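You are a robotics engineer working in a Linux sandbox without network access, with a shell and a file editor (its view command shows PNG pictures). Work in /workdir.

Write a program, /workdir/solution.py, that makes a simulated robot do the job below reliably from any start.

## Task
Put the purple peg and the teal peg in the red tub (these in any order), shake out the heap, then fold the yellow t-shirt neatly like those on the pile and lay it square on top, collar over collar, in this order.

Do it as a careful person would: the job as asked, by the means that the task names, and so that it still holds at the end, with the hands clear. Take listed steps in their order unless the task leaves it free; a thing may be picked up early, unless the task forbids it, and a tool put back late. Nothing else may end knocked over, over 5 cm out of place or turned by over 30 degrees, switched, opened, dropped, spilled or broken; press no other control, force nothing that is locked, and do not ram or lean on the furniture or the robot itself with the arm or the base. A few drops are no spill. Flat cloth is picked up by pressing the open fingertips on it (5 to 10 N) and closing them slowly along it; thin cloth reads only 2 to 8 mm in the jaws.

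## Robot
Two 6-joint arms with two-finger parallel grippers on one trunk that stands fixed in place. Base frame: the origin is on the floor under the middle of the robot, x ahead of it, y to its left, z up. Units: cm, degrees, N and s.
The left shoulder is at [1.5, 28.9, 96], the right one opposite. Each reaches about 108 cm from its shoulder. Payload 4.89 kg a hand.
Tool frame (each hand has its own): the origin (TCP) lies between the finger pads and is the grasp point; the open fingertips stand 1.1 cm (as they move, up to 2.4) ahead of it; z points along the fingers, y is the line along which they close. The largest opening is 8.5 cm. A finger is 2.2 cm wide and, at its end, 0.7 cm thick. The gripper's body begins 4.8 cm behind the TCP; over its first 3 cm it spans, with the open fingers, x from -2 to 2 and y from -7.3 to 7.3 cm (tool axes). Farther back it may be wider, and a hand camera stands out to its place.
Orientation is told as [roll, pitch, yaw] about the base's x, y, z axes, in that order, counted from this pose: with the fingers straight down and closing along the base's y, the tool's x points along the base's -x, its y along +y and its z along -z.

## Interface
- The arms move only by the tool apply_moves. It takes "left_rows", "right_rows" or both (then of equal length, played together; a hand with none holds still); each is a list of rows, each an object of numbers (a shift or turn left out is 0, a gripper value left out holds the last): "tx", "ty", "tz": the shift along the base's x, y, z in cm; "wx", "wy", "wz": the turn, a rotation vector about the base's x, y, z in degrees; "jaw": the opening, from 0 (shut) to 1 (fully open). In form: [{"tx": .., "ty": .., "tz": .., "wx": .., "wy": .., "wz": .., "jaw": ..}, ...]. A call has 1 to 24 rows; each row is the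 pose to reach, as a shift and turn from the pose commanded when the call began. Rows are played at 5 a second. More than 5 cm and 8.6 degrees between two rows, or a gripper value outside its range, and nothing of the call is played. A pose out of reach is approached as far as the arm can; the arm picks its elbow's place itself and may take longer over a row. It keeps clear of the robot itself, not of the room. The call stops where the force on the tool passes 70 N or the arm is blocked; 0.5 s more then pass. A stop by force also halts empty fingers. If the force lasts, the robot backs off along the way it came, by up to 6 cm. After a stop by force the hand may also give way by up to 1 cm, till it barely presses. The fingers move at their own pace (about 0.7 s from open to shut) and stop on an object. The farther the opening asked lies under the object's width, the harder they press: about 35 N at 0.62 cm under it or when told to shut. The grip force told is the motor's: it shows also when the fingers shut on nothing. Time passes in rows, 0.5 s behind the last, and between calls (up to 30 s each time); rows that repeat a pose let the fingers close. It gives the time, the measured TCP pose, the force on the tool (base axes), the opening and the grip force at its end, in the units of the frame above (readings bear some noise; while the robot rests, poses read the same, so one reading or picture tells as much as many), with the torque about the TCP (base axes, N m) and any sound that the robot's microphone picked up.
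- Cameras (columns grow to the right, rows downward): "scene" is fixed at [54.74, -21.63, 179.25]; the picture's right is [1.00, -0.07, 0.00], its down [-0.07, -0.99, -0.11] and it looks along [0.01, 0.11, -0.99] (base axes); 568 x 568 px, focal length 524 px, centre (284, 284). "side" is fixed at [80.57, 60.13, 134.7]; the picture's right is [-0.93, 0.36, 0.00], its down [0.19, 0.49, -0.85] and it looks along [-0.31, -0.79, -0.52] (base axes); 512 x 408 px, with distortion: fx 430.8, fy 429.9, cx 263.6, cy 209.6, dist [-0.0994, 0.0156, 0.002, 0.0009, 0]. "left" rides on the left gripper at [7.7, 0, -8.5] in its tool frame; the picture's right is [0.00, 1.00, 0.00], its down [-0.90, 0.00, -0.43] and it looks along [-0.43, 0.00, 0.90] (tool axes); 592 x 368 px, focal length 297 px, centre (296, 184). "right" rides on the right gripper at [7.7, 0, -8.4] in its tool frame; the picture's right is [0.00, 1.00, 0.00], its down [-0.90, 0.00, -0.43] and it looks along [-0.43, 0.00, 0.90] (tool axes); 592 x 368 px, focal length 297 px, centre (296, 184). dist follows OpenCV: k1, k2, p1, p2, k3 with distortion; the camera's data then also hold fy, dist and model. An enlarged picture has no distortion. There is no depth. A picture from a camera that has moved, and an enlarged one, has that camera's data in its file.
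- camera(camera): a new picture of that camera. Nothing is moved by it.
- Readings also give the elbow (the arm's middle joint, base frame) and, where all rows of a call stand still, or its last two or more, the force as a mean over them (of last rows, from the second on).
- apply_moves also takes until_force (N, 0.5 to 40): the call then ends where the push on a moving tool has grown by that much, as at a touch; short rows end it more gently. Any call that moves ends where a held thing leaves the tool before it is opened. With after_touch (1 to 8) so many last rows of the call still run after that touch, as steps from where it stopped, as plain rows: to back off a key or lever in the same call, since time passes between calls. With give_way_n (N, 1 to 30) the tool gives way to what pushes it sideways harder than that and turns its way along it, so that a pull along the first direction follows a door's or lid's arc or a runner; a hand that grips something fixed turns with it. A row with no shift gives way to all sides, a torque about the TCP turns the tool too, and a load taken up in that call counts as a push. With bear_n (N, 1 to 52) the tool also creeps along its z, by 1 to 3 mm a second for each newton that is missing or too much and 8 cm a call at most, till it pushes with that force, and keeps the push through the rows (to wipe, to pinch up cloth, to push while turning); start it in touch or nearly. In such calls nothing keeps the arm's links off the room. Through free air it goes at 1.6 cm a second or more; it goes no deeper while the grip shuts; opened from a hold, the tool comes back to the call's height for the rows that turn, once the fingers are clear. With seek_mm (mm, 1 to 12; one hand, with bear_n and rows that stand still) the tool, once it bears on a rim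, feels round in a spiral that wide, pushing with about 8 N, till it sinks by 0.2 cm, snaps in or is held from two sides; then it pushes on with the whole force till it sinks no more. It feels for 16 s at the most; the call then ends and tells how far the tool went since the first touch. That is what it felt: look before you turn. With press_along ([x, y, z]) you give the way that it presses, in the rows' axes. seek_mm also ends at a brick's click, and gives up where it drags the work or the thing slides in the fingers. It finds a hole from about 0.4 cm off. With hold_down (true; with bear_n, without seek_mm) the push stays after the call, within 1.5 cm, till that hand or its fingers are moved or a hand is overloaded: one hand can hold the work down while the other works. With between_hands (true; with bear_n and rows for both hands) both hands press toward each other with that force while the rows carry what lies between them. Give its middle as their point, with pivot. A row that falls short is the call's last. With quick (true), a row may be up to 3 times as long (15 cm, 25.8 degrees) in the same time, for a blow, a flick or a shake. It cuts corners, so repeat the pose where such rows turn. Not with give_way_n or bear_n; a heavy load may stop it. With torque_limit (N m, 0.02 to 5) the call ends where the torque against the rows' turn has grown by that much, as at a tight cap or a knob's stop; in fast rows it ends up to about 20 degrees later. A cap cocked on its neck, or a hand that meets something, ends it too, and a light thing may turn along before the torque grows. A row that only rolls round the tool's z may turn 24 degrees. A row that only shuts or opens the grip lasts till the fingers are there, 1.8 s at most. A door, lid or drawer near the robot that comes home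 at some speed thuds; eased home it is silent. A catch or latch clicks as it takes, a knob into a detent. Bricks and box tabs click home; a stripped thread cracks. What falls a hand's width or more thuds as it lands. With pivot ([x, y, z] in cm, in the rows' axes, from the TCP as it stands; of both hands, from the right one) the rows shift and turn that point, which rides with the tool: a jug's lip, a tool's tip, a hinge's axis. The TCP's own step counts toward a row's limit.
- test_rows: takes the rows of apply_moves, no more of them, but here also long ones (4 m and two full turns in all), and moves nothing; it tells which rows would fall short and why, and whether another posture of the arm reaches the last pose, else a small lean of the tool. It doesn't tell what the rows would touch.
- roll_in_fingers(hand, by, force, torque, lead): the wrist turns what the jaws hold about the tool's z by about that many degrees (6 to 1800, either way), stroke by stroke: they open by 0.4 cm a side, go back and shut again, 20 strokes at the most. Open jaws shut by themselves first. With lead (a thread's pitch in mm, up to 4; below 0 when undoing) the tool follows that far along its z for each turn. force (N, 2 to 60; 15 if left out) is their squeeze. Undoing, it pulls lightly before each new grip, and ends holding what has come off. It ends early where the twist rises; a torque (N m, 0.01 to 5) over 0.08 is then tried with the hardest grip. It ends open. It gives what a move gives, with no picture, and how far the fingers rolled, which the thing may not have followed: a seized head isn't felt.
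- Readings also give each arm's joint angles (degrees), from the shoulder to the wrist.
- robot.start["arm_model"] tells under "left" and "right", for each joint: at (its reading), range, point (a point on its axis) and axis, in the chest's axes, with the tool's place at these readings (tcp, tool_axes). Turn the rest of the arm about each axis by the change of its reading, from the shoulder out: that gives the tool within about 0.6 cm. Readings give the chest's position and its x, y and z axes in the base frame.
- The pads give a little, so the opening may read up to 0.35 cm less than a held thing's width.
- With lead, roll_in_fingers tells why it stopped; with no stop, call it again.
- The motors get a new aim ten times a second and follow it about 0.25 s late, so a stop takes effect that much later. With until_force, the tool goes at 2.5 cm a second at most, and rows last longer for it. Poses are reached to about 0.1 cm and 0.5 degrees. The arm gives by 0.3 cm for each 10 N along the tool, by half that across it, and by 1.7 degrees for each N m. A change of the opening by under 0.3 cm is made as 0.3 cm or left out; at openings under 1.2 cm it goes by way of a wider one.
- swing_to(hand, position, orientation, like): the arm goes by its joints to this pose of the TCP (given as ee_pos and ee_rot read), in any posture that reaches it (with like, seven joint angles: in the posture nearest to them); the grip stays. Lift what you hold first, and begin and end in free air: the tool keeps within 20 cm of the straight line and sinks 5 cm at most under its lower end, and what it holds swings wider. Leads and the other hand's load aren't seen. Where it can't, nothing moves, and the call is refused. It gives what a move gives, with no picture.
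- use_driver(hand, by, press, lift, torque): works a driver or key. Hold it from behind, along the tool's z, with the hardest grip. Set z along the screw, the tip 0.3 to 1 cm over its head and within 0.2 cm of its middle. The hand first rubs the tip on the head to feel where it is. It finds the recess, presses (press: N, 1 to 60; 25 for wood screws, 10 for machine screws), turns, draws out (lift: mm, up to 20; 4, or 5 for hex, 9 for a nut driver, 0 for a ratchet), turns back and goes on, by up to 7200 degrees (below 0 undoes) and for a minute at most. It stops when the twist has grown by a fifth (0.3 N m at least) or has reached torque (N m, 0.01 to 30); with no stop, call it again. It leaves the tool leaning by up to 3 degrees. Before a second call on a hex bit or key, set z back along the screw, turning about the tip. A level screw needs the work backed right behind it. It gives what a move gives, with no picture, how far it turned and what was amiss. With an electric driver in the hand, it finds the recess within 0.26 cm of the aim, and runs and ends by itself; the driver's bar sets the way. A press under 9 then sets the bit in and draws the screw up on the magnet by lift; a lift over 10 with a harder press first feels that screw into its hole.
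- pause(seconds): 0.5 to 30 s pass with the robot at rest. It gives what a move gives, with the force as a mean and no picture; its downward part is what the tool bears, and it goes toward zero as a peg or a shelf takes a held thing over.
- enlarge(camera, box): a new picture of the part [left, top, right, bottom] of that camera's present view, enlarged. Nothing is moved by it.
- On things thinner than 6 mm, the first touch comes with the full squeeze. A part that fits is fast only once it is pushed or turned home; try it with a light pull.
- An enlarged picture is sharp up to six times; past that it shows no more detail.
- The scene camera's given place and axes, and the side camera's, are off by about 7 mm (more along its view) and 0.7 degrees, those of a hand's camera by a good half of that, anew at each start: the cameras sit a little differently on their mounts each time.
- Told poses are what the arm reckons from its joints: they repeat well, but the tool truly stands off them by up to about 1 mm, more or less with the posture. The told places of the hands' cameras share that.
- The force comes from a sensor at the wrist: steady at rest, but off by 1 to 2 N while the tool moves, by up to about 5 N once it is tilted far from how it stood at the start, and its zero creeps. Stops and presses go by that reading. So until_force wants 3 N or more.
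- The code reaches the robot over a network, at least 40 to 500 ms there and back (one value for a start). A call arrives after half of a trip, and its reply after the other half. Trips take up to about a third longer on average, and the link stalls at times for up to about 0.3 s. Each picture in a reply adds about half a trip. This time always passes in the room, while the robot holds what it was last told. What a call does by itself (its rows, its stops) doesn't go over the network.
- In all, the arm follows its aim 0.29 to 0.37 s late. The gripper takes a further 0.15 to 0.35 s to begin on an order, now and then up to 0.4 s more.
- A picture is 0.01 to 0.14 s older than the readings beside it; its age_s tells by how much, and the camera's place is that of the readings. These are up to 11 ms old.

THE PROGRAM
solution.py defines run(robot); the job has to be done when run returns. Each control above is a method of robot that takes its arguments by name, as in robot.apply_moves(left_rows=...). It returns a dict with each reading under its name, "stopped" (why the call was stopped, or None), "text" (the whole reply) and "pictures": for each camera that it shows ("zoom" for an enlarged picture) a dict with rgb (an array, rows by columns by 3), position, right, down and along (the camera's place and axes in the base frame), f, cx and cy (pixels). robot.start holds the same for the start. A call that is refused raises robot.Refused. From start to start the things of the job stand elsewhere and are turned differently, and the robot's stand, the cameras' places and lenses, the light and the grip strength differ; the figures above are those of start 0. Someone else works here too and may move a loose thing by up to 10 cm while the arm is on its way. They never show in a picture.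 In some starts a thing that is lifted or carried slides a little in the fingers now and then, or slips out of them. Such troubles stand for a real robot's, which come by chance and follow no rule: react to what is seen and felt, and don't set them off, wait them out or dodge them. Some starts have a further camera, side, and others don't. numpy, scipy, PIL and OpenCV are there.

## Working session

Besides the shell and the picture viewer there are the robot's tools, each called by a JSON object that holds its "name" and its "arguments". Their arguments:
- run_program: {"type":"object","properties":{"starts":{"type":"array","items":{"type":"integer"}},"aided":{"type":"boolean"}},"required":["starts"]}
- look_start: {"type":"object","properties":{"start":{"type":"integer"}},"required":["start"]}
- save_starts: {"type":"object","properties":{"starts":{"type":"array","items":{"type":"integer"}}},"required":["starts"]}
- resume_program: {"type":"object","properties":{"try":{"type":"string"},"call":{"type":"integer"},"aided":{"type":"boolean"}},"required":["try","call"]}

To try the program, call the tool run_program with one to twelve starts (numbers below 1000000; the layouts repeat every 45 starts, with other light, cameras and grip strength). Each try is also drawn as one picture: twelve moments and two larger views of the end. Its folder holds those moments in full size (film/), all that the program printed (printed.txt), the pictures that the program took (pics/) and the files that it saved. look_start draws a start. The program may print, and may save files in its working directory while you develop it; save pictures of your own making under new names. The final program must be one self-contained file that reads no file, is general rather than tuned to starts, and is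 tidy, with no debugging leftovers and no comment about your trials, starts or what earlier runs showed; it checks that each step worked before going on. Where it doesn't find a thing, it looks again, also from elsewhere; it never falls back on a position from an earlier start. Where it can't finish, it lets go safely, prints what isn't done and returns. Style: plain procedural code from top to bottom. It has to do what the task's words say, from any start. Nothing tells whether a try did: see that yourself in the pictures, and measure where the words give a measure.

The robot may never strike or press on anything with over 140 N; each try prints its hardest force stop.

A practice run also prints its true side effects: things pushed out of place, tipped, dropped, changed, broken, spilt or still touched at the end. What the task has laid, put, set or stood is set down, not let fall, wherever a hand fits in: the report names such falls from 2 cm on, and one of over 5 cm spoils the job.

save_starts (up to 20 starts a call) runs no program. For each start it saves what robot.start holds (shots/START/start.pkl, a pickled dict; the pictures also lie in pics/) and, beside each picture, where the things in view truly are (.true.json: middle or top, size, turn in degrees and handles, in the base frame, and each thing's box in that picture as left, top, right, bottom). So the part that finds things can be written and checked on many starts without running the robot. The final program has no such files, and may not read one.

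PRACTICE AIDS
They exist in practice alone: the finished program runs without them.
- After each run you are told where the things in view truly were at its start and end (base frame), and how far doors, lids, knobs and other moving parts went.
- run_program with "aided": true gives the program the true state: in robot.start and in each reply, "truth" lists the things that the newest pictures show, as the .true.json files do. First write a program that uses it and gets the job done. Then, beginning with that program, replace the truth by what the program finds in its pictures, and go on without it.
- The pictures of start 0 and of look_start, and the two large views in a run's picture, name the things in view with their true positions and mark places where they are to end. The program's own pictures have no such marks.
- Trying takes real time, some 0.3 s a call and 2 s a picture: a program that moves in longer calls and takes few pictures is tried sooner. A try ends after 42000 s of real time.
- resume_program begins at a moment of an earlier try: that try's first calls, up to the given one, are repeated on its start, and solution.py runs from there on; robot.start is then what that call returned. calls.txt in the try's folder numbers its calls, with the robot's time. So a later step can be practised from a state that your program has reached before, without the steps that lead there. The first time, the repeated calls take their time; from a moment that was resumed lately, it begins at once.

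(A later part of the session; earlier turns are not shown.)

```bash
cd /workdir; cat src/p/3_see.py src/p/4_pegs.py
```

```text
# ---------------------------------------------------------------- seeing

def tints(rgb):
    """Redness, yellowness and brightness of each pixel, as logarithms relative to the table's wood."""
    level = np.log(cv2.GaussianBlur(rgb.astype(np.float32), (0, 0), 0.7) + 6)
    tint = np.dstack([level[..., 0] - level[..., 1], level[..., 1] - level[..., 2], level[..., 1]])
    wood = (abs(tint[..., 0] - 0.2) < 0.15) & (abs(tint[..., 1] - 0.35) < 0.16) & (tint[..., 2] > 4.6)
    if wood.mean() < 0.01:
        return tint - np.float32([0.17, 0.32, 5.15])
    wood &= tint[..., 1] > np.percentile(tint[wood][:, 1], 80) - 0.08
    return tint - np.median(tint[wood], 0)


def coloured(tint, colour):
    red, yellow, bright = np.moveaxis(tint, -1, 0)
    if colour == "wood":
        return (abs(red) < 0.16) & (yellow > -0.115) & (yellow < 0.25) & (bright > -0.9)
    if colour == "yellow":
        return (abs(red) < 0.25) & (yellow >= np.clip(0.15 - 0.4 * bright, 0.15, 0.25)) & (bright > -1.8)
    if colour == "red":
        return (red > 0.36) & (yellow > -0.4) & (bright > -2.2)
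    if colour == "purple":
        return (red > 0.0) & (yellow < -0.62) & (bright > -1.8)
    if colour == "teal":
        return (red < -0.68) & (yellow > -0.48) & (bright > -1.0)
    if colour == "blue":
        return (red < -0.28) & (yellow < -0.42) & (bright > -1.3)
    return (abs(red) < 0.3) & (yellow < -0.15) & (bright > -0.3)


def photograph(hand):
    """A picture from a hand's camera, with its tints. The part that the fingers may hide is blanked."""
    picture = dict(state["robot"].camera(camera=hand)["pictures"][hand])
    keep(hand, picture)  #dev
    picture["tint"] = tints(picture["rgb"])
    rows, columns = np.indices(picture["rgb"].shape[:2])
    between_fingers = (state["reply"][hand + "_width"] / 2 - 1.0) / 10.8
    low = (rows - picture["cy"]) / picture["f"] > 0.13
    picture["tint"][low & (abs(columns - picture["cx"]) / picture["f"] > between_fingers)] = np.nan
    return picture


def from_above(picture, height, every=1):
    """The picture's tints on the map, for things at this height over the table. Unseen cells are NaN."""
    places = MAP[::every, ::every]
    rays = np.dstack([places, np.full(places.shape[:2], state["table"] + height)]) - picture["position"]
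    right, down, depth = np.moveaxis(rays @ np.column_stack([picture[axis] for axis in ("right", "down", "along")]), -1, 0)
    scale = picture["f"] / np.maximum(depth, 1e-3)
    columns, rows = np.clip(picture["cx"] + right * scale, -9, 9999), np.clip(picture["cy"] + down * scale, -9, 9999)
    return cv2.remap(picture["tint"], columns.astype(np.float32), rows.astype(np.float32), cv2.INTER_LINEAR,
                     borderValue=(np.nan,) * 3)


def blurred(layer, radius):
    return cv2.GaussianBlur(layer.astype(np.float32), (0, 0), radius / CELL)


def agreed(views, colour, share=0.5):
    """The cells that have the colour in this share of the views that show them."""
    votes = blurred(sum(coloured(view, colour) for view in views), 0.35)
    return votes > share * blurred(sum(np.isfinite(view[..., 0]) for view in views), 0.35) + 1e-3


def distance_from(mask):
    return cv2.distanceTransform((~mask).astype(np.uint8), cv2.DIST_L2, 5) * CELL


def closed(mask, radius):
    """The mask with its gaps of this radius filled."""
    return distance_from(distance_from(mask) > radius) > radius


def patches(mask, least_area):
    """The mask's connected patches with their holes filled, largest first."""
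    contours = cv2.findContours(mask.astype(np.uint8), cv2.RETR_EXTERNAL, cv2.CHAIN_APPROX_SIMPLE)[0]
    contours = [contour for contour in contours if cv2.contourArea(contour) * CELL ** 2 >= least_area]
    return [cv2.drawContours(np.zeros(mask.shape, np.uint8), [contour], 0, 1, -1) > 0
            for contour in sorted(contours, key=cv2.contourArea, reverse=True)]


def hull(mask):
    corners = cv2.convexHull(cv2.findNonZero(mask.astype(np.uint8)))
    return cv2.fillConvexPoly(np.zeros(mask.shape, np.uint8), corners, 1) > 0


def viewpoints(place, height, direction, slant=25):
    """Options for choose: poses whose camera, at this height, looks at the place along a direction."""
    poses = []
    slants = np.arange(slant, 56, 3.0)
    for each in slants:
        view = pose(place - height * np.tan(np.radians(each)) * heading(direction), height, direction,
                    (each - 16) * heading(direction), FULL_OPENING)
        view[:3] -= tool_axes(view[None])[0] @ [7.7, 0, -8.5 - FINGER_LENGTH]
        poses.append(view)
    return np.array(poses), (slants - slant) / 10


def look(place, height=58):
    """Pictures of the place from both hands."""
    travel(choose({hand: viewpoints(place, height, -33 * SIDE[hand]) for hand in HANDS}))
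    return [photograph(hand) for hand in HANDS]


def map_table(pictures):
    """Notes the table top, the room that is free for cloth, and the things that the hands must clear."""
    views = [from_above(picture, 0) for picture in pictures]
    free = np.any([blurred(coloured(view, "wood") | coloured(view, "yellow"), 0.6) > 0.5 for view in views], 0)
    for shirt in patches(agreed(views, "yellow", 0.3), 60):
        free |= hull(shirt) & (distance_from(shirt) < 3)
    for tub in patches(agreed([from_above(picture, 2.8) for picture in pictures], "red", 0.3), 40):
        free &= ~tub
    largest = patches(free, 500)
    if not largest:
        raise Mishap("the table is not in view")
    state["top"] = hull(largest[0])
    state["room"] = distance_from(~free) - distance_from(free)
    unseen = np.all([np.isnan(view[..., 0]) for view in views], 0)
    things = ~free & (distance_from(unseen | ~state["top"]) > 1.5)
    low = distance_from(agreed(views, "red", 0.3)) < 2.5
    middling = distance_from(agreed(views, "blue", 0.3)) < 6
    state["obstacles"] = [(0.0, distance_from(state["top"]))]
    for height, part in ((3.2, things & low), (4.5, things & middling)):
        found = patches(part, 40)
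        if found:
            state["obstacles"].append((height, distance_from(np.any(found, 0))))
    state["elbow room"] = np.full(free.shape, 99.0)
    for tall in patches(things & ~low & ~middling, 40):
        box = rectangle(cells(tall))
        beyond = abs((MAP - box["middle"]) @ axes_of(box["axis"]).T) - [box["length"] / 2, box["width"] / 2]
        rim = (beyond.max(-1) < RIM_OVERHANG) & (distance_from(tall) < 5)
        state["elbow room"] = np.minimum(state["elbow room"], distance_from(rim))
    state["obstacles"].append((9.0, state["elbow room"]))


def survey():
    """Finds the table, its height by sight and then by touch, and returns the middle of the work."""
    state["table"] = min(state[hand][2] for hand in HANDS) - 28
    travel({hand: np.array([46, 20 * SIDE[hand] - 4, 128, -15 * SIDE[hand], 5, -2 * SIDE[hand], FULL_OPENING])
            for hand in HANDS})
    pictures = [photograph(hand) for hand in HANDS]
    heights, mismatch = np.arange(-22, 22, 0.5), []
    for height in heights:
        first, second = [from_above(picture, height, 3) for picture in pictures]
        both = np.isfinite(first[..., 0] + second[..., 0])
        differ = sum(coloured(first, colour) != coloured(second, colour) for colour in ("wood", "red", "purple", "teal"))
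        mismatch.append(differ[both].mean() if both.any() else 9)
    state["table"] += heights[ndimage.gaussian_filter1d(np.array(mismatch), 1.5).argmin()]
    note("table by sight", state["table"])  #dev
    map_table(pictures)

    bare = np.all([~coloured(from_above(picture, 0), "yellow") for picture in pictures], 0) & (state["room"] > 0)
    ease = np.minimum(distance_from(~bare), 8) - 0.05 * np.linalg.norm(MAP - [65, -10], axis=-1)
    spot = MAP.reshape(-1, 2)[ease.argmax()]
    state["table"] = feel(pose(spot, 4, 0), 9)
    note("table by touch", state["table"], spot)  #dev
    map_table(pictures)
    return pictures


def find_shirt(pictures, height, share=0.5):
    """The shirt's cells on the map and the views that they were taken from."""
    views = [from_above(picture, height) for picture in pictures]
    found = patches(closed(agreed(views, "yellow", share), 0.8), 60)
    if not found:
        raise Mishap("the shirt is not in view")
    state["shirt"] = cells(found[0]).mean(0)
    return found[0], views


def find_folded(pictures, height):
    """The folded shirt's cells, with those of its print, which may lie along its edge."""
    shirt, views = find_shirt(pictures, height)
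    away = distance_from(hull(shirt))
    votes = 0
    for view in views:
        painted = coloured(view, "white") & (view[..., 2] > -0.1) & (state["elbow room"] > 2) & (away < 6)
        cloth = (away < 11) & (blurred(coloured(view, "yellow") | painted, 0.2) > 0.5)
        votes += sum(patches(closed(cloth, 1.8), 60)[:1])
    return patches(blurred(votes + 0.1 * shirt, 0.5) > len(views) / 2, 60)[0]


def print_area(shirt, views, colours):
    """How many square cm of the shirt show these colours of its print."""
    inside = (distance_from(~hull(shirt)) > 0.8) & (state["elbow room"] > 3)
    return sum((agreed(views, colour, 0.4) & inside).sum() for colour in colours) * CELL ** 2


def measure_shirt(shirt, axis):
    """The frame of a shirt, spread or folded, whose collar lies along about this axis: the middle of its
    lower edge, its axis, the body's width and length, and how far it reaches out to either side."""
    points = cells(shirt)
    low, high = np.percentile(points @ axis, (1, 99))
    high = min(low + 19, high - 3.5)
    edges = [edge_line(points, side * left_of(axis), (low + 2.5) * axis, high * axis) for side in (1, -1)]
    left = unit(edges[0][1] - edges[1][1])
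    axis = -left_of(left)
    middle = (edges[0][0] + edges[1][0]) / 2
    width = (edges[0][0] - edges[1][0]) @ left
    origin = middle - np.median(outline(points - middle, -axis, np.linspace(-0.4, 0.4, 9) * width)) * axis
    length = np.sort(outline(points - origin, axis, np.arange(-8, 9, 2)))[-3]
    return {"origin": origin, "axis": axis, "width": width, "length": length, "middle": origin + length / 2 * axis,
            "sides": [((points - origin) @ (side * left)).max() for side in (1, -1)], "area": len(points) * CELL ** 2}


def find_pile(pictures):
    for picture in pictures:
        found = patches(coloured(from_above(picture, 3), "blue") & (distance_from(state["top"]) < 3), 60)
        if found:
            return {"middle": cells(found[0]).mean(0), "height": 4.0}
    return None


def pile_pictures():
    """Pictures of the pile from two sides."""
    place, pictures = state["pile"]["middle"], []
    for direction in (-42, 42):
        direction += angle_of(place - ARM_FOOT["right"][:2])
        travel({"left": parked("left"), **choose({"right": viewpoints(place, 40, direction)})})
        pictures.append(photograph("right"))
    return pictures


def collar_end(pictures, folded, height):
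    """The direction, along the rectangle of a folded shirt, of the end at which its collar shows."""
    brightness = np.nanmean([from_above(picture, height)[..., 2] for picture in pictures] + [MAP[..., 0] * 0], 0)
    detail = abs(blurred(brightness, 0.25) - blurred(brightness, 0.8))
    along = (MAP - folded["middle"]) @ folded["axis"]
    central = abs((MAP - folded["middle"]) @ left_of(folded["axis"])) < 5.5
    ahead, behind = [detail[central & (abs(end * along - folded["length"] / 2 + 4.7) < 2.3)].mean() for end in (1, -1)]
    note("collar detail", round(ahead, 4), round(behind, 4))  #dev
    return folded["axis"] * (1 if ahead > behind else -1)


def measure_pile(pictures, height):
    """The frame of the pile's top shirt."""
    views = [from_above(picture, height - 1.0) for picture in pictures]
    found = patches(agreed(views, "blue", 0.6) & (distance_from(state["top"]) < 5), 150)
    if not found:
        raise Mishap("the pile is not in view")
    axis = collar_end(pictures, rectangle(cells(found[0])), height - 0.5)
    return {**measure_shirt(found[0], axis), "height": height}


def locate_pile():
    """Looks at the pile until it is found where it was expected. Returns the last pictures."""
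    for _ in range(3):
        pictures = pile_pictures()
        before, state["pile"] = state["pile"], measure_pile(pictures, state["pile"]["height"])
        note("pile", state["pile"]); snap("pile")  #dev
        if np.linalg.norm(state["pile"]["middle"] - before["middle"]) < 5:
            break
    return pictures


def study_pile(pictures):
    """Finds the pile, feels its height and measures its top shirt."""
    state["pile"] = search(find_pile, pictures, "pile")
    pictures = locate_pile()
    spot = state["pile"]["middle"] - 3 * unit(state["pile"]["middle"] - ARM_FOOT["right"][:2])
    height = feel(choose({"right": leaning(pose(spot, 11, 90))})["right"], 10) - state["table"]
    state["pile"] = measure_pile(pictures, height)
    note("pile felt", state["pile"])  #dev


# ---------------------------------------------------------------- the pegs

def find_thing(pictures, colour, height, lengths, widths):
    """The rectangle of a thing of this colour and size on the table, or None."""
    for picture in pictures:
        view = from_above(picture, height)
        mask = coloured(view, colour) & (distance_from(state["top"]) < lengths[0] / 2)
        for shirt in patches(coloured(view, "yellow"), 60):
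            mask &= ~hull(shirt)
        for patch in patches(closed(mask, 0.5), 3):
            thing = rectangle(cells(patch))
            whole = np.isfinite(view[distance_from(patch) < 0.8]).all()
            if whole and lengths[0] < thing["length"] < lengths[1] and widths[0] < thing["width"] < widths[1]:
                return thing
    return None


def find_peg(pictures, colour):
    return find_thing(pictures, colour, 1.0, (6, 11.5), (0.8, 4.5))


def find_tub(pictures):
    return find_thing(pictures, "red", 2.6, (12, 19), (6.5, 13))


def search(finder, pictures, name):
    """What the finder makes of the pictures; failing that, of new ones from all over the table."""
    thing = finder(pictures)
    top = cells(state["top"])
    near = top[np.linalg.norm(top, axis=1) < 105].mean(0)
    for offset in ((0, 0), (-15, 0), (0, -22), (0, 22), (12, -10)):
        if thing is not None:
            break
        thing = finder(look(near + offset, 52))
    if thing is None:
        raise GiveUp("the %s was not found" % name)
    return thing


def in_tub(peg, tub):
    offset = peg["middle"] - tub["middle"]
    return (abs(offset @ tub["axis"]) < tub["length"] / 2 - 2.5
            and abs(offset @ left_of(tub["axis"])) < tub["width"] / 2 - 0.8)


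def nearer_hand(place):
    return min(HANDS, key=lambda hand: np.linalg.norm(place - ARM_FOOT[hand][:2]))


def home_in(hand, thing, finder, height, opening):
    """Hovers over a thing and looks again until it is found right below the hand."""
    other = HANDS[1 - HANDS.index(hand)]
    for _ in range(4):
        wish = pose(thing["middle"], height, wrap(angle_of(thing["axis"]), 180), opening=opening)
        travel({other: parked(other), **choose({hand: leaning(wish)})})
        seen = finder([photograph(hand)])
        if seen is None:
            travel(choose({hand: leaning(pose(thing["middle"] - [8, 0], 32, 0, opening=opening))}))
            seen = finder([photograph(hand)])
            if seen is None:
                break
        elif np.linalg.norm(seen["middle"] - thing["middle"]) < 2.5:
            return seen
        thing = seen
    raise Mishap("a thing is no longer where it was seen")


def put_peg_in_tub(colour, peg, tub, corner):
    hand = nearer_hand(peg["middle"])
    peg = home_in(hand, peg, lambda pictures: find_peg(pictures, colour), 9, 5.5)
    note(colour, peg); snap("peg")  #dev
    yaw = state[hand][3] + wrap(angle_of(peg["axis"]) - state[hand][3], 180)
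    grasp = shifted(choose({hand: pitched(peg["middle"], [yaw], 5.5)})[hand], up=0.3)
    move({hand: shifted(grasp, up=2.5)})
    if play(rows_through([{hand: grasp}], 1.0), until_force=8):
        raise Mishap("the fingers came down on something")
    move({hand: shifted(grasp, opening=1.3)})
    move({hand: shifted(state[hand], up=8)})
    if not 1.4 < state["reply"][hand + "_width"] < 2.4:
        raise Mishap("the peg is not in the fingers")

    tub = home_in(hand, tub, find_tub, 19, 1.3)
    note("tub", tub); snap("tub")  #dev
    axis = tub["axis"] * np.sign(tub["axis"] @ heading(state[hand][3]))
    spot = tub["middle"] + corner * (1.5 * left_of(axis) + 1.8 * axis)
    over = pose(spot, 4.5, state[hand][3] + wrap(angle_of(axis) - state[hand][3]), opening=1.3)
    move({hand: over})
    play(rows_through([{hand: shifted(over, up=-3.8)}], 1.0), until_force=5)
    if state[hand][2] - state["table"] > 3.0:
        raise Mishap("the peg does not go into the tub")
    move({hand: shifted(state[hand], opening=2.6)})
    move({hand: shifted(over, up=14.5, opening=2.6)})
    return [photograph(hand)]


def put_pegs_in_tub(pictures):
    tub = search(find_tub, pictures, "red tub")
    pegs = {colour: search(lambda new: find_peg(new, colour), pictures, colour + " peg") for colour in ("purple", "teal")}
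    for _ in range(6):
        outside = [colour for colour in pegs if not in_tub(pegs[colour], tub)]
        if not outside:
            return
        for colour in outside:
            try:
                put_peg_in_tub(colour, pegs[colour], tub, 1 if colour == "purple" else -1)
            except Mishap as mishap:
                note("MISHAP", mishap)  #dev
                let_go()
                break
        pictures = look(np.mean([tub["middle"]] * 2 + [peg["middle"] for peg in pegs.values()], 0), 52)
        tub = search(find_tub, pictures, "red tub")
        pegs = {colour: search(lambda new: find_peg(new, colour), pictures, colour + " peg") for colour in pegs}
        note("pegs", [in_tub(peg, tub) for peg in pegs.values()]); snap("pegs")  #dev
    raise GiveUp("a peg would not go into the tub")
```

```bash
cd /workdir; for s in 270 273 274 278 280 281 283 284 290 292 294 295; do echo $s: $(ls runs/016_start$s | tr '\n' ' '); done; ls runs/015_start20 runs/014_start190; du -sh runs/016_start281/*; du -sh runs
```

```text
270: 01_survey.pkl 02_peg.pkl 03_tub.pkl 04_peg.pkl 05_tub.pkl 06_pegs.pkl 07_pile.pkl 08_pile.pkl 09_heap.pkl 10_site.png 11_lay1.pkl 12_site.png 13_lay2.pkl 14_side.pkl 15_side.pkl 16_bundle.pkl 17_site.png 18_pile.pkl 19_bundle.pkl 20_drag.pkl 21_sideshot.pkl 22_laid.pkl calls.txt film.png log.txt printed.txt solution.py
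273: 01_survey.pkl 02_peg.pkl 03_tub.pkl 04_peg.pkl 05_tub.pkl 06_pegs.pkl 07_pile.pkl 09_site.png 11_site.png 16_site.png 17_pile.pkl 19_drag.pkl 20_sideshot.pkl 21_laid.pkl calls.txt film.png log.txt printed.txt solution.py
274: 01_survey.pkl 02_peg.pkl 03_tub.pkl 04_peg.pkl 05_tub.pkl 06_pegs.pkl 07_pile.pkl 08_pile.pkl 09_heap.pkl 10_site.png 11_lay1.pkl 12_site.png 13_lay2.pkl 14_side.pkl 15_side.pkl 16_side.pkl calls.txt log.txt printed.txt solution.py
278: 01_survey.pkl 02_peg.pkl 03_tub.pkl 04_peg.pkl 05_tub.pkl 06_pegs.pkl 07_pile.pkl 08_pile.pkl 10_site.png 12_site.png 17_site.png 18_pile.pkl 20_drag.pkl 21_sideshot.pkl 22_laid.pkl calls.txt film.png log.txt printed.txt solution.py
280: 01_survey.pkl 02_peg.pkl 03_pegs.pkl 04_peg.pkl 05_tub.pkl 06_peg.pkl 07_tub.pkl 08_pegs.pkl 09_pile.pkl 10_pile.pkl 12_site.png 14_site.png 19_site.png 20_pile.pkl 22_drag.pkl 23_sideshot.pkl calls.txt film.png log.txt printed.txt solution.py
281: 01_survey.pkl 02_peg.pkl 03_tub.pkl 04_peg.pkl 05_tub.pkl 06_pegs.pkl 07_pile.pkl 09_site.png 11_site.png 16_site.png 17_pile.pkl 19_drag.pkl 20_sideshot.pkl calls.txt film.png log.txt printed.txt solution.py
283: 01_survey.pkl 02_peg.pkl 03_tub.pkl 04_peg.pkl 05_tub.pkl 06_pegs.pkl 07_pile.pkl 08_pile.pkl 10_site.png 12_site.png 17_site.png 18_pile.pkl 20_drag.pkl 21_sideshot.pkl 22_laid.pkl calls.txt film.png log.txt printed.txt solution.py
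284: 01_survey.pkl 02_peg.pkl 03_tub.pkl 04_peg.pkl 05_tub.pkl 06_pegs.pkl 07_pile.pkl 08_pile.pkl 10_site.png 12_site.png 17_site.png 18_pile.pkl 20_drag.pkl 21_sideshot.pkl 22_laid.pkl calls.txt film.png log.txt printed.txt solution.py
290: 01_survey.pkl 02_peg.pkl 03_tub.pkl 04_peg.pkl 05_tub.pkl 06_pegs.pkl 07_pile.pkl 08_pile.pkl 10_site.png 12_site.png 17_site.png 18_pile.pkl 20_drag.pkl 21_sideshot.pkl 22_laid.pkl calls.txt film.png log.txt printed.txt solution.py
292: 01_survey.pkl 02_peg.pkl 03_tub.pkl 04_peg.pkl 05_tub.pkl 06_pegs.pkl 07_pile.pkl 08_pile.pkl 10_site.png 12_site.png 17_site.png 18_pile.pkl 20_drag.pkl 21_sideshot.pkl 22_laid.pkl calls.txt film.png log.txt printed.txt solution.py
294: 01_survey.pkl 02_peg.pkl 03_tub.pkl 04_peg.pkl 05_tub.pkl 06_pegs.pkl 07_pile.pkl 09_site.png 11_site.png 16_site.png 17_pile.pkl 19_drag.pkl 20_sideshot.pkl 21_laid.pkl calls.txt film.png log.txt printed.txt solution.py
295: 01_survey.pkl 02_peg.pkl 03_tub.pkl 04_peg.pkl 05_tub.pkl 06_pegs.pkl 07_pile.pkl 08_pile.pkl 10_site.png 12_site.png 17_site.png 18_pile.pkl 20_drag.pkl 21_sideshot.pkl 22_laid.pkl calls.txt film.png log.txt printed.txt solution.py
runs/014_start190:
01_survey.pkl
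02_peg.pkl
03_pegs.pkl
04_peg.pkl
05_tub.pkl
06_peg.pkl
07_tub.pkl
08_pegs.pkl
09_pile.pkl
10_pile.pkl
11_heap.pkl
12_site.png
13_lay1.pkl
14_site.png
15_lay2.pkl
16_side.pkl
17_side.pkl
18_bundle.pkl
19_site.png
20_pile.pkl
21_bundle.pkl
22_laid.pkl
calls.txt
film.png
log.txt
printed.txt
solution.py

runs/015_start20:
01_survey.pkl
02_peg.pkl
03_tub.pkl
04_peg.pkl
05_tub.pkl
06_pegs.pkl
07_pile.pkl
08_pile.pkl
10_site.png
12_site.png
17_site.png
18_pile.pkl
20_drag.pkl
21_drag.pkl
22_drag.pkl
23_drag.pkl
24_drag.pkl
calls.txt
film.png
log.txt
printed.txt
solution.py
1.3M	runs/016_start281/01_survey.pkl
1.3M	runs/016_start281/02_peg.pkl
1.3M	runs/016_start281/03_tub.pkl
1.3M	runs/016_start281/04_peg.pkl
1.3M	runs/016_start281/05_tub.pkl
1.3M	runs/016_start281/06_pegs.pkl
1.3M	runs/016_start281/07_pile.pkl
84K	runs/016_start281/09_site.png
84K	runs/016_start281/11_site.png
84K	runs/016_start281/16_site.png
1.3M	runs/016_start281/17_pile.pkl
644K	runs/016_start281/19_drag.pkl
644K	runs/016_start281/20_sideshot.pkl
4.0K	runs/016_start281/calls.txt
1.3M	runs/016_start281/film.png
24K	runs/016_start281/log.txt
0	runs/016_start281/printed.txt
68K	runs/016_start281/solution.py
2.1G	runs
```

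```bash
cd /workdir; du -sh runs/* | awk '{print $1,$2}' | tr '\n' ' '; du -sh shots pics bak; for s in 270 273 278 280 281 283 284 290 292 294 295; do echo == $s; grep -E "^(variant|pile|inset|path miss|drag |DRAG|TRUTH drag|END|laid|TRUTH laid|bundle)" runs/016_start$s/log.txt | cut -c1-330; done
```

```text
860K runs/002_start0 996K runs/003_start0 1008K runs/004_start0 1.1M runs/004_start14 924K runs/004_start17 984K runs/004_start4 1000K runs/004_start7 964K runs/004_start9 16M runs/005_start0 12M runs/005_start10 16M runs/005_start14 16M runs/005_start17 16M runs/005_start3 16M runs/005_start4 15M runs/005_start7 15M runs/005_start9 2.3M runs/006_start0 2.3M runs/006_start1 2.0M runs/007_start0 2.0M runs/007_start1 25M runs/008_start0 32M runs/008_start1 18M runs/008_start10 26M runs/008_start14 25M runs/008_start16 27M runs/008_start17 28M runs/008_start19 27M runs/008_start3 26M runs/008_start4 32M runs/008_start7 35M runs/008_start8 35M runs/008_start9 936K runs/009_start0 884K runs/010_start1 17M runs/011_start45 27M runs/011_start46 17M runs/011_start48 11M runs/011_start49 11M runs/011_start51 25M runs/011_start52 29M runs/011_start54 12M runs/011_start55 12M runs/011_start56 27M runs/011_start59 25M runs/011_start61 2.4M runs/011_start62 31M runs/012_start100 31M runs/012_start101 28M runs/012_start104 28M runs/012_start107 20M runs/012_start90 28M runs/012_start91 31M runs/012_start92 30M runs/012_start93 22M runs/012_start94 28M runs/012_start96 20M runs/012_start97 21M runs/012_start99 25M runs/013_start135 25M runs/013_start136 24M runs/013_start137 24M runs/013_start138 24M runs/013_start139 25M runs/013_start141 24M runs/013_start142 24M runs/013_start144 29M runs/013_start145 25M runs/013_start146 18M runs/013_start149 24M runs/013_start152 26M runs/014_start180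 25M runs/014_start183 24M runs/014_start184 26M runs/014_start185 24M runs/014_start188 22M runs/014_start189 26M runs/014_start190 25M runs/014_start192 26M runs/014_start193 24M runs/014_start195 24M runs/014_start198 24M runs/014_start199 20M runs/015_start20 32M runs/015_start21 30M runs/015_start22 39M runs/015_start229 30M runs/015_start23 29M runs/015_start230 30M runs/015_start233 21M runs/015_start236 31M runs/015_start238 37M runs/015_start239 28M runs/015_start24 29M runs/015_start25 25M runs/016_start270 15M runs/016_start273 18M runs/016_start274 16M runs/016_start278 17M runs/016_start280 13M runs/016_start281 16M runs/016_start283 16M runs/016_start284 16M runs/016_start290 16M runs/016_start292 15M runs/016_start294 16M runs/016_start295 84M	shots
11M	pics
152K	bak
== 270
variant {}
pile {origin:[ 94.7 -52.2] axis:<53.1> width:17.3 length:21.05 middle:[101.  -43.8] sides:[8.936 8.817] area:352.2 height:4}
pile {origin:[ 94.7 -52.3] axis:<53.3> width:17.31 length:21.05 middle:[101.  -43.8] sides:[8.916 8.821] area:353.4 height:4}
pile felt {origin:[ 94.7 -52.2] axis:<53.2> width:17.29 length:21.01 middle:[101.  -43.8] sides:[8.92 8.824] area:352.2 height:4.028}
bundle {origin:[80.8 -5.6] axis:<3.2> width:16.6 length:21.13 middle:[91.4 -5. ] sides:[8.501 8.597] area:347.8}
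pile {origin:[ 94.7 -52.3] axis:<53.4> width:17.31 length:21.11 middle:[101.  -43.9] sides:[8.879 8.805] area:354.2 height:4.028}
bundle {origin:[ 82.1 -10.4] axis:<122.5> width:17.68 length:22.97 middle:[75.9 -0.7] sides:[9.267 9.273] area:398.2}
inset 2.3
path miss 1.055 slant 29.7 22.12 reach 102
drag [-8.3 -6.7] [101. -55.] held [86.3 -4.5 74.7 32.5 27.  17.2  0. ] bearing 142.3 stop [106.9 -38.6] -43.12 -68.09 17.4
DRAG [106.9 -38.6  85.  -10.6  27.9   8.9   0. ] error -15.52 swerve 0
TRUTH drag {centre:[104.8 -29.6 77.7] top_z:85.6 own_corners:[[106.8 -21.2 74.3] [111.2 -25.9 74.6] [104.2 -24.6 76.5] [105.4 -29.3 75.1]] lies_open:0.24 neck:[110.2 -19.9 74.2]}
END [101.  -55.   79.6 -35.6  20.    0.5   0. ]
laid {origin:[ 95.6 -50.3] axis:<39.8> width:18.35 length:20.59 middle:[103.5 -43.7] sides:[10.46 9.549] area:366.5} beyond [-1.6  3.3  2.7 -1.1]
TRUTH laid {centre:[103.4 -43.5 79.4] top_z:81.6 own_corners:[[108.3 -34.5 78.5] [111.4 -40.6 79.3] [104.4 -38.3 79.8] [104.5 -42 78.9]] lies_open:0.27 neck:[111.4 -37.2 77.3]}
== 273
variant {}
pile {origin:[ 99.5 -56.5] axis:<36.6> width:17.33 length:20.99 middle:[107.9 -50.2] sides:[8.914 8.808] area:352.8 height:4}
pile felt {origin:[ 99.6 -56.6] axis:<36.7> width:17.41 length:21.14 middle:[108.1 -50.3] sides:[8.983 8.838] area:357.9 height:3.694}
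bundle {origin:[ 76.3 -12.6] axis:<1.8> width:14.82 length:21.38 middle:[ 87.  -12.2] sides:[7.644 7.762] area:318.4}
pile {origin:[ 99.7 -56.6] axis:<36.9> width:17.4 length:21.06 middle:[108.1 -50.2] sides:[8.942 8.85] area:358 height:3.694}
bundle {origin:[ 83.  -16.5] axis:<123.7> width:15.86 length:23.58 middle:[76.4 -6.7] sides:[8.23 8.552] area:364.4}
inset 2.3
path miss 11.84 slant 56.38 45.44 reach 107
drag [-8.6 -5.6] [104.1 -60.3] held [ 86.2 -11.1  74.8  33.7  26.6  17.8   0. ] bearing 138.4 stop [112.9 -46.4] -41.28 -74.92 16.46
DRAG [112.9 -46.4  84.7  -7.6  47.4   9.8   0. ] error -6.278 swerve 0
TRUTH drag {centre:[110.2 -37.4 78.5] top_z:86.1 own_corners:[[107.8 -28.3 74.3] [111.3 -31.8 74.8] [109.6 -34 76.3] [111 -36.4 77.8]] lies_open:0.23 neck:[113.9 -26.5 74.2]}
END [104.1 -60.3  79.3 -41.2  24.9  -1.5   0. ]
laid {origin:[100.8 -57.6] axis:<41.3> width:17.05 length:20.13 middle:[108.3 -51. ] sides:[8.849 9.081] area:316.6} beyond [-0.6  0.2 -1.3 -1.3]
TRUTH laid {centre:[108.7 -50.6 79.3] top_z:82 own_corners:[[113.8 -41.9 75.8] [114.1 -46 78.7] [110.7 -46.9 80] [109.9 -50.2 79.1]] lies_open:0.24 neck:[117.5 -46 76.3]}
== 278
variant {SWERVE_ADD:-3}
pile {origin:[ 91.5 -54.3] axis:<47.2> width:17.11 length:21.1 middle:[ 98.7 -46.6] sides:[8.805 8.763] area:353.8 height:4}
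pile {origin:[ 91.4 -54.3] axis:<47.4> width:17.11 length:21.11 middle:[ 98.6 -46.5] sides:[8.797 8.764] area:353.4 height:4}
pile felt {origin:[ 91.4 -54.2] axis:<47.3> width:17.13 length:20.98 middle:[ 98.5 -46.5] sides:[8.795 8.756] area:351.9 height:4.12}
bundle {origin:[77.1 -6.7] axis:<-1.3> width:18.61 length:20.31 middle:[87.3 -7. ] sides:[9.46 9.475] area:367.6}
pile {origin:[ 91.4 -54.2] axis:<47.3> width:17.16 length:21.1 middle:[ 98.6 -46.5] sides:[8.796 8.77] area:352.8 height:4.12}
bundle {origin:[ 80.4 -12.3] axis:<127.9> width:19.56 length:21.75 middle:[73.8 -3.7] sides:[10.14 10.32] area:414.1}
inset 2.3
path miss 0.7501 slant 29.56 21.03 reach 99.48
drag [-7.6 -7.6] [ 98.5 -57.7] held [84.7 -5.4 74.7 37.9 25.3 19.6  0. ] bearing 151.2 stop [104.5 -42.7] -55.52 -79.86 16.07
DRAG [104.5 -42.7  85.1 -17.7  18.9   6.6   0. ] error -3.245 swerve -3
TRUTH drag {centre:[100.1 -34.5 78.8] top_z:87.2 own_corners:[[100.6 -25.4 74.8] [105.1 -28.5 74.6] [98.1 -29.4 77.1] [103.8 -32.9 76.2]] lies_open:0.23 neck:[103.7 -24.4 74.2]}
END [ 98.5 -57.7  79.7 -42.   19.9  -1.8   0. ]
laid {origin:[ 93.7 -53. ] axis:<43.0> width:18.71 length:21.12 middle:[101.5 -45.8] sides:[9.907 9.834] area:381.1} beyond [-2.3  2.3  2.4 -1.4]
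TRUTH laid {centre:[100.4 -46.5 79.5] top_z:82.3 own_corners:[[106.6 -37.9 78.5] [108.3 -43 78.9] [101.6 -41 80.3] [105 -46.3 79]] lies_open:0.27 neck:[109.4 -39.9 78.4]}
== 280
variant {}
pile {origin:[104.1 -40.1] axis:<57.3> width:17.31 length:20.63 middle:[109.7 -31.4] sides:[8.922 8.794] area:351.4 height:4}
pile {origin:[104.2 -40.1] axis:<57.5> width:17.25 length:20.82 middle:[109.8 -31.3] sides:[8.863 8.741] area:350.7 height:4}
pile felt {origin:[104.2 -40.1] axis:<57.5> width:17.23 length:20.69 middle:[109.7 -31.4] sides:[8.887 8.753] area:349.1 height:4.092}
bundle {origin:[79.3 -2.7] axis:<-7.5> width:16.77 length:21.84 middle:[90.1 -4.2] sides:[8.602 8.579] area:357.6}
pile {origin:[104.2 -40.1] axis:<57.5> width:17.26 length:20.69 middle:[109.7 -31.4] sides:[8.889 8.753] area:349.4 height:4.092}
bundle {origin:[90.5  1. ] axis:<126.1> width:17.05 length:24.26 middle:[83.3 10.8] sides:[8.993 9.022] area:407.4}
inset 2.3
path miss 8.074 slant 38.5 35.6 reach 107
drag [-9.3 -6.3] [109.7 -43.1] held [94.2  6.7 74.7 36.1 25.9 18.8  0. ] bearing 143.5 stop [111.7 -25.5] -38.43 -60.47 17.71
DRAG [111.7 -25.5  85.1  -2.4  46.5  11.3   0. ] error -6.499 swerve 0
TRUTH drag {centre:[107.5 -16.9 77.8] top_z:85.7 own_corners:[[107.3 -11.3 74.3] [109.3 -12.5 74.6] [102.8 -11.4 76] [113.3 -13 74.2]] lies_open:0.25 neck:[110.7 -4.8 74.2]}
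END [109.7 -43.1  79.7 -24.4  34.5   4.3   0. ]
laid {origin:[103.8 -39.9] axis:<62.9> width:17.65 length:23 middle:[109.  -29.7] sides:[9.323 10.1] area:400.4} beyond [-0.5 -1.8  1.9  1.7]
TRUTH laid {centre:[108.7 -31 79.5] top_z:81.7 own_corners:[[111 -24.2 78.7] [111.9 -26.1 79.1] [106.3 -24.3 80.1] [115.9 -27.6 78.6]] lies_open:0.28 neck:[116.6 -20.9 77.8]}
== 281
variant {}
pile {origin:[101.2 -38.2] axis:<36.1> width:17.21 length:20.7 middle:[109.5 -32.1] sides:[8.846 8.772] area:349.2 height:4}
pile felt {origin:[101.2 -38.2] axis:<36.1> width:17.2 length:20.7 middle:[109.5 -32.1] sides:[8.87 8.786] area:349.3 height:3.951}
bundle {origin:[79.   2.2] axis:<-0.8> width:17.27 length:22.04 middle:[90.  2.] sides:[8.836 8.926] area:371.1}
pile {origin:[101.1 -38.3] axis:<36.3> width:17.17 length:20.73 middle:[109.5 -32.2] sides:[8.862 8.741] area:349.2 height:3.951}
bundle {origin:[87.7 -1.5] axis:<128.8> width:18.17 length:23.75 middle:[80.3  7.8] sides:[9.627 9.743] area:419.4}
inset 2.3
path miss 15.06 slant 74.5 74.1 reach 107
drag [-9.  -6.9] [105.8 -43.4] held [91.6  4.8 74.7 38.8 24.9 20.1  0. ] bearing 147.8 stop [111.9 -26.8] -41.42 -77.4 17.65
DRAG [111.9 -26.8  84.9  -2.6  46.5  11.3   0. ] error -7.529 swerve 0
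TRUTH drag {centre:[107.9 -18.8 77.6] top_z:86 own_corners:[[107.8 -11 74.2] [111.3 -13.7 74.2] [104.9 -11.8 76.1] [112.4 -15.9 76.3]] lies_open:0.25 neck:[110 -7 74.2]}
END [105.8 -43.4  79.5 -38.6  25.   -0.6   0. ]
laid {origin:[100.2 -39.7] axis:<44.8> width:18.62 length:22.61 middle:[108.2 -31.7] sides:[10.07 10.09] area:405.2} beyond [ 1.5 -0.8  0.1  2.4]
TRUTH laid {centre:[107.6 -32.5 79.4] top_z:81.3 own_corners:[[111.7 -23.8 78.3] [113.7 -28.5 78.6] [108.7 -24.8 80.2] [113.3 -31.6 79.8]] lies_open:0.28 neck:[116.2 -23.5 78.3]}
== 283
variant {SWERVE_ADD:3}
pile {origin:[ 91.1 -50.1] axis:<38.6> width:17.39 length:21.2 middle:[ 99.4 -43.5] sides:[8.987 8.859] area:357 height:4}
pile {origin:[ 91.1 -50.1] axis:<38.6> width:17.37 length:21.2 middle:[ 99.4 -43.5] sides:[8.949 8.858] area:356.6 height:4}
pile felt {origin:[ 91.1 -50.1] axis:<38.6> width:17.39 length:21.2 middle:[ 99.4 -43.5] sides:[8.954 8.893] area:356.9 height:3.978}
bundle {origin:[80.  -4.5] axis:<0.7> width:17.97 length:21.21 middle:[90.6 -4.4] sides:[9.591 9.151] area:367.2}
pile {origin:[ 91.1 -50.1] axis:<38.7> width:17.38 length:21.08 middle:[ 99.4 -43.5] sides:[8.964 8.876] area:356.5 height:3.978}
bundle {origin:[83.8 -9.7] axis:<130.9> width:18.51 length:22.03 middle:[76.6 -1.4] sides:[10.02 9.839] area:395.9}
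inset 2.3
path miss 0.9043 slant 37.6 24.97 reach 104.4
drag [-8.1 -7. ] [ 97.  -54.4] held [87.5 -3.2 74.7 40.9 24.2 21.   0. ] bearing 152.2 stop [107.1 -41.5] -60.84 -91.34 16.42
DRAG [107.1 -41.5  84.9 -19.9  29.1   5.8   0. ] error -14.83 swerve 3
TRUTH drag {centre:[106.2 -31.4 78.3] top_z:85.8 own_corners:[[110.8 -26.9 74.5] [112.7 -28.3 74.2] [108.4 -25 75.5] [109.2 -32.1 77.1]] lies_open:0.25 neck:[112.9 -21.5 74.4]}
END [ 97.  -54.4  79.5 -50.4  19.4  -4.7   0. ]
laid {origin:[ 92.5 -48.7] axis:<35.6> width:18.68 length:20.95 middle:[101.1 -42.6] sides:[9.841 9.921] area:369.7} beyond [-1.9  0.8  1.2 -0.2]
TRUTH laid {centre:[100.2 -42.5 79.6] top_z:81.9 own_corners:[[107 -38.9 79] [107.6 -39.4 78.3] [104.1 -36.4 80.2] [103.4 -43.4 79.8]] lies_open:0.27 neck:[108.7 -35.1 76.5]}
== 284
variant {}
pile {origin:[ 92.6 -49. ] axis:<24.2> width:17.3 length:21 middle:[102.2 -44.7] sides:[8.917 8.788] area:354.4 height:4}
pile {origin:[ 92.6 -49. ] axis:<24.5> width:17.28 length:21.06 middle:[102.2 -44.7] sides:[8.904 8.827] area:354.8 height:4}
pile felt {origin:[ 92.6 -49. ] axis:<24.4> width:17.26 length:21.06 middle:[102.2 -44.7] sides:[8.937 8.823] area:354.1 height:4.034}
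bundle {origin:[76.3 -4.7] axis:<1.9> width:16.4 length:21.43 middle:[87.  -4.4] sides:[8.51 8.666] area:351}
pile {origin:[ 92.6 -49. ] axis:<24.2> width:17.24 length:21.05 middle:[102.2 -44.7] sides:[8.872 8.773] area:352.9 height:4.034}
bundle {origin:[83.2 -9.9] axis:<123.6> width:16.93 length:24.47 middle:[76.4  0.2] sides:[8.878 8.731] area:407.6}
inset 2.3
path miss 3.518 slant 59.71 55.93 reach 107
drag [-9.1 -6.3] [ 95.9 -54.4] held [87.  -4.2 74.7 33.6 26.6 17.7  0. ] bearing 141 stop [112.3 -48.1] -47.04 -95.87 17.57
DRAG [112.3 -48.1  85.  -13.4  43.3   8.    0. ] error -10.1 swerve 0
TRUTH drag {centre:[111.5 -38.7 79.1] top_z:86.4 own_corners:[[110.4 -29 74.2] [113.7 -34.7 74.8] [115.3 -37 77.4] [113.8 -38.9 77.9]] lies_open:0.24 neck:[117.8 -29.1 74.2]}
END [ 95.9 -54.4  79.6 -62.2  18.1  -8.6   0. ]
laid {origin:[ 93.1 -49.8] axis:<14.1> width:16.78 length:20.62 middle:[103.1 -47.2] sides:[10.3 8.857] area:341.8} beyond [ 0.2  3.2  0.3 -3.1]
TRUTH laid {centre:[103.5 -46.9 79.6] top_z:82 own_corners:[[111.2 -39 78.8] [109.6 -45.8 78.9] [108 -48.3 80.5] [105.5 -48.6 79.1]] lies_open:0.27 neck:[114.7 -44.6 76.8]}
== 290
variant {SWERVE_ADD:-3}
pile {origin:[ 89.3 -50.2] axis:<48.9> width:17.02 length:20.84 middle:[ 96.2 -42.3] sides:[8.886 8.7] area:348.2 height:4}
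pile {origin:[ 89.4 -50.1] axis:<49.1> width:17.03 length:20.86 middle:[ 96.2 -42.2] sides:[8.848 8.744] area:347.9 height:4}
pile felt {origin:[ 89.4 -50.1] axis:<49.3> width:17.01 length:20.74 middle:[ 96.2 -42.2] sides:[8.772 8.725] area:346.1 height:4.14}
bundle {origin:[81.3 -2.8] axis:<1.8> width:16.04 length:19.9 middle:[91.3 -2.5] sides:[8.25 8.222] area:318.8}
pile {origin:[ 89.4 -50.1] axis:<49.2> width:16.99 length:20.74 middle:[ 96.2 -42.2] sides:[8.775 8.724] area:345.9 height:4.14}
bundle {origin:[79.7 -9.5] axis:<125.2> width:16.42 length:22.44 middle:[73.2 -0.4] sides:[8.946 8.838] area:354.6}
inset 2.3
path miss 1.217 slant 34.44 25.9 reach 99.43
drag [-7.7 -5.7] [ 95.  -52.3] held [82.6 -3.7 74.7 35.2 26.2 18.4  0. ] bearing 143.5 stop [103.3 -37.2] -45.04 -74.75 17.16
DRAG [103.3 -37.2  85.1  -9.9  17.8   9.1   0. ] error -2.39 swerve -3
TRUTH drag {centre:[99.5 -29.8 79] top_z:86.8 own_corners:[[99.8 -21.9 74.2] [101.5 -23.6 74.8] [105.5 -27.6 76.2] [106.1 -29.4 75.6]] lies_open:0.21 neck:[102.2 -18.3 74.2]}
END [ 95.  -52.3  79.7 -39.6  20.   -0.9   0. ]
laid {origin:[ 91.4 -49.3] axis:<41.9> width:15.75 length:20.05 middle:[ 98.9 -42.6] sides:[8.523 8.248] area:303.1} beyond [-1.8  1.6  1.  -3.3]
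TRUTH laid {centre:[98.1 -42.8 79.7] top_z:82 own_corners:[[104.2 -35.7 78.1] [104.6 -38.1 79.6] [105.2 -43.7 80.1] [105.2 -45.6 79]] lies_open:0.23 neck:[106.7 -35.7 76.6]}
== 292
variant {SWERVE_ADD:3}
pile {origin:[ 88.3 -52.4] axis:<26.6> width:17.4 length:21.25 middle:[ 97.8 -47.7] sides:[9.014 8.875] area:361.9 height:4}
pile {origin:[ 88.3 -52.4] axis:<26.7> width:17.43 length:21.36 middle:[ 97.8 -47.6] sides:[8.914 8.874] area:362.3 height:4}
pile felt {origin:[ 88.3 -52.3] axis:<26.6> width:17.39 length:21.24 middle:[ 97.8 -47.6] sides:[9.033 8.856] area:361.3 height:4.1}
bundle {origin:[76.2 -7.6] axis:<0.7> width:15.64 length:20.58 middle:[86.5 -7.5] sides:[7.983 8.118] area:326.9}
pile {origin:[ 88.3 -52.4] axis:<26.6> width:17.44 length:21.26 middle:[ 97.8 -47.6] sides:[8.95 8.936] area:362 height:4.1}
bundle {origin:[ 81.  -14.4] axis:<126.1> width:15.82 length:22.64 middle:[74.4 -5.2] sides:[8.209 8.374] area:352.4}
inset 2.3
path miss 1.899 slant 50.08 32.23 reach 107
drag [-8.3 -5.7] [ 92.4 -56.8] held [84.2 -8.9 74.7 36.1 25.9 18.8  0. ] bearing 143.1 stop [106.9 -48.8] -60.9 -97.55 16.54
DRAG [106.9 -48.8  85.  -24.8  29.6   4.2   0. ] error -17.34 swerve 3
TRUTH drag {centre:[108.4 -39.8 78.9] top_z:86.6 own_corners:[[114.1 -35.6 74.2] [112.9 -38.3 74.7] [110 -38.3 77.6] [107 -35.9 76.2]] lies_open:0.22 neck:[118.3 -33.2 74.2]}
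END [ 92.4 -56.8  79.6 -61.5  18.2  -8.3   0. ]
laid {origin:[ 89.8 -51. ] axis:<21.5> width:15.77 length:20.87 middle:[ 99.5 -47.2] sides:[8.569 8.326] area:326.1} beyond [-1.5 -0.4  1.8 -1.6]
TRUTH laid {centre:[98.8 -46.8 79.7] top_z:82.5 own_corners:[[107.1 -43.7 78.6] [105.4 -46.4 79] [101 -45.4 80.5] [99.5 -41.9 79.3]] lies_open:0.25 neck:[109.2 -43.5 76.3]}
== 294
variant {SWERVE_ADD:3}
pile {origin:[101.  -56.6] axis:<53.6> width:17.96 length:21.68 middle:[107.4 -47.9] sides:[9.202 9.159] area:379.9 height:4}
pile felt {origin:[101.2 -56.7] axis:<53.5> width:18.17 length:21.76 middle:[107.6 -48. ] sides:[9.401 9.265] area:387.3 height:3.567}
bundle {origin:[77.5 -7.1] axis:<-1.2> width:17.32 length:21.56 middle:[88.3 -7.3] sides:[8.817 8.804] area:370.2}
pile {origin:[101.2 -56.6] axis:<53.5> width:18.15 length:21.82 middle:[107.7 -47.8] sides:[9.342 9.223] area:387 height:3.567}
bundle {origin:[ 83.7 -15.7] axis:<123.4> width:17.62 length:23.33 middle:[77.2 -5.9] sides:[8.961 9.48] area:401.5}
inset 2.3
path miss 3.007 slant 37.86 33.07 reach 107
drag [-8.6 -6.7] [107.6 -59.2] held [87.8 -9.8 74.7 33.4 26.7 17.6  0. ] bearing 143.2 stop [113.  -43.4] -39.75 -66.85 16.64
DRAG [113.  -43.4  84.6  -6.4  47.2  10.2   0. ] error -12.39 swerve 3
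TRUTH drag {centre:[109.9 -33.6 78] top_z:85 own_corners:[[110.1 -27 74.9] [114.2 -32.1 74.2] [107.1 -27.6 76.2] [115.3 -34.2 77.2]] lies_open:0.25 neck:[115.3 -22 74.2]}
END [107.6 -59.2  79.2 -33.4  30.    1.2   0. ]
laid {origin:[101.9 -56.3] axis:<56.9> width:18.74 length:22.88 middle:[108.1 -46.7] sides:[9.605 9.571] area:407.8} beyond [-1.1 -0.6  0.8  0.3]
TRUTH laid {centre:[107 -46.8 79.7] top_z:81.9 own_corners:[[109.1 -38.9 79.7] [112.8 -44 78.7] [105.3 -39.9 80.5] [112.2 -47.9 80.4]] lies_open:0.27 neck:[113.8 -37 76.5]}
== 295
variant {}
pile {origin:[100.6 -44.4] axis:<47.0> width:17.7 length:21.26 middle:[107.8 -36.7] sides:[9.094 9.004] area:370 height:4}
pile {origin:[100.7 -44.5] axis:<47.6> width:17.69 length:21.49 middle:[107.9 -36.6] sides:[9.036 9.024] area:371.4 height:4}
pile felt {origin:[100.7 -44.5] axis:<47.6> width:17.69 length:21.48 middle:[107.9 -36.6] sides:[9.03 9.019] area:370.8 height:4.017}
bundle {origin:[78.7  2. ] axis:<2.5> width:17.94 length:21.68 middle:[89.5  2.4] sides:[9.278 9.368] area:377.8}
pile {origin:[100.7 -44.5] axis:<47.6> width:17.71 length:21.48 middle:[107.9 -36.6] sides:[9.08 9.017] area:371.9 height:4.017}
bundle {origin:[87.8 -1.7] axis:<131.3> width:18.83 length:23.23 middle:[80.1  7. ] sides:[9.895 9.822] area:424.6}
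inset 2.3
path miss 5.223 slant 39.37 37.99 reach 107
drag [-8.5 -7.1] [107.  -48.1] held [91.4  4.9 74.8 41.3 24.  21.1  0. ] bearing 152.3 stop [112.5 -31.4] -50.12 -78.53 17.54
DRAG [112.5 -31.4  85.   -8.8  42.6  14.4   0. ] error -9.01 swerve 0
TRUTH drag {centre:[108.7 -22.3 77.9] top_z:85.5 own_corners:[[109.3 -14 74.2] [113.4 -18 75.7] [108.9 -16.4 75.7] [112.9 -21.3 76.6]] lies_open:0.25 neck:[111.9 -11.3 74.2]}
END [107.  -48.1  79.6 -37.2  25.   -0.1   0. ]
laid {origin:[101.4 -44.4] axis:<48.6> width:19.05 length:23.18 middle:[109.1 -35.7] sides:[10.01 10.09] area:403.9} beyond [-1.1  0.4  1.5  0.1]
TRUTH laid {centre:[108.4 -36 79.5] top_z:82 own_corners:[[113.5 -27.9 78.6] [114.9 -33.9 80.3] [111.2 -30.6 79.9] [113.8 -36 80.1]] lies_open:0.27 neck:[116 -27.8 77.1]}
```

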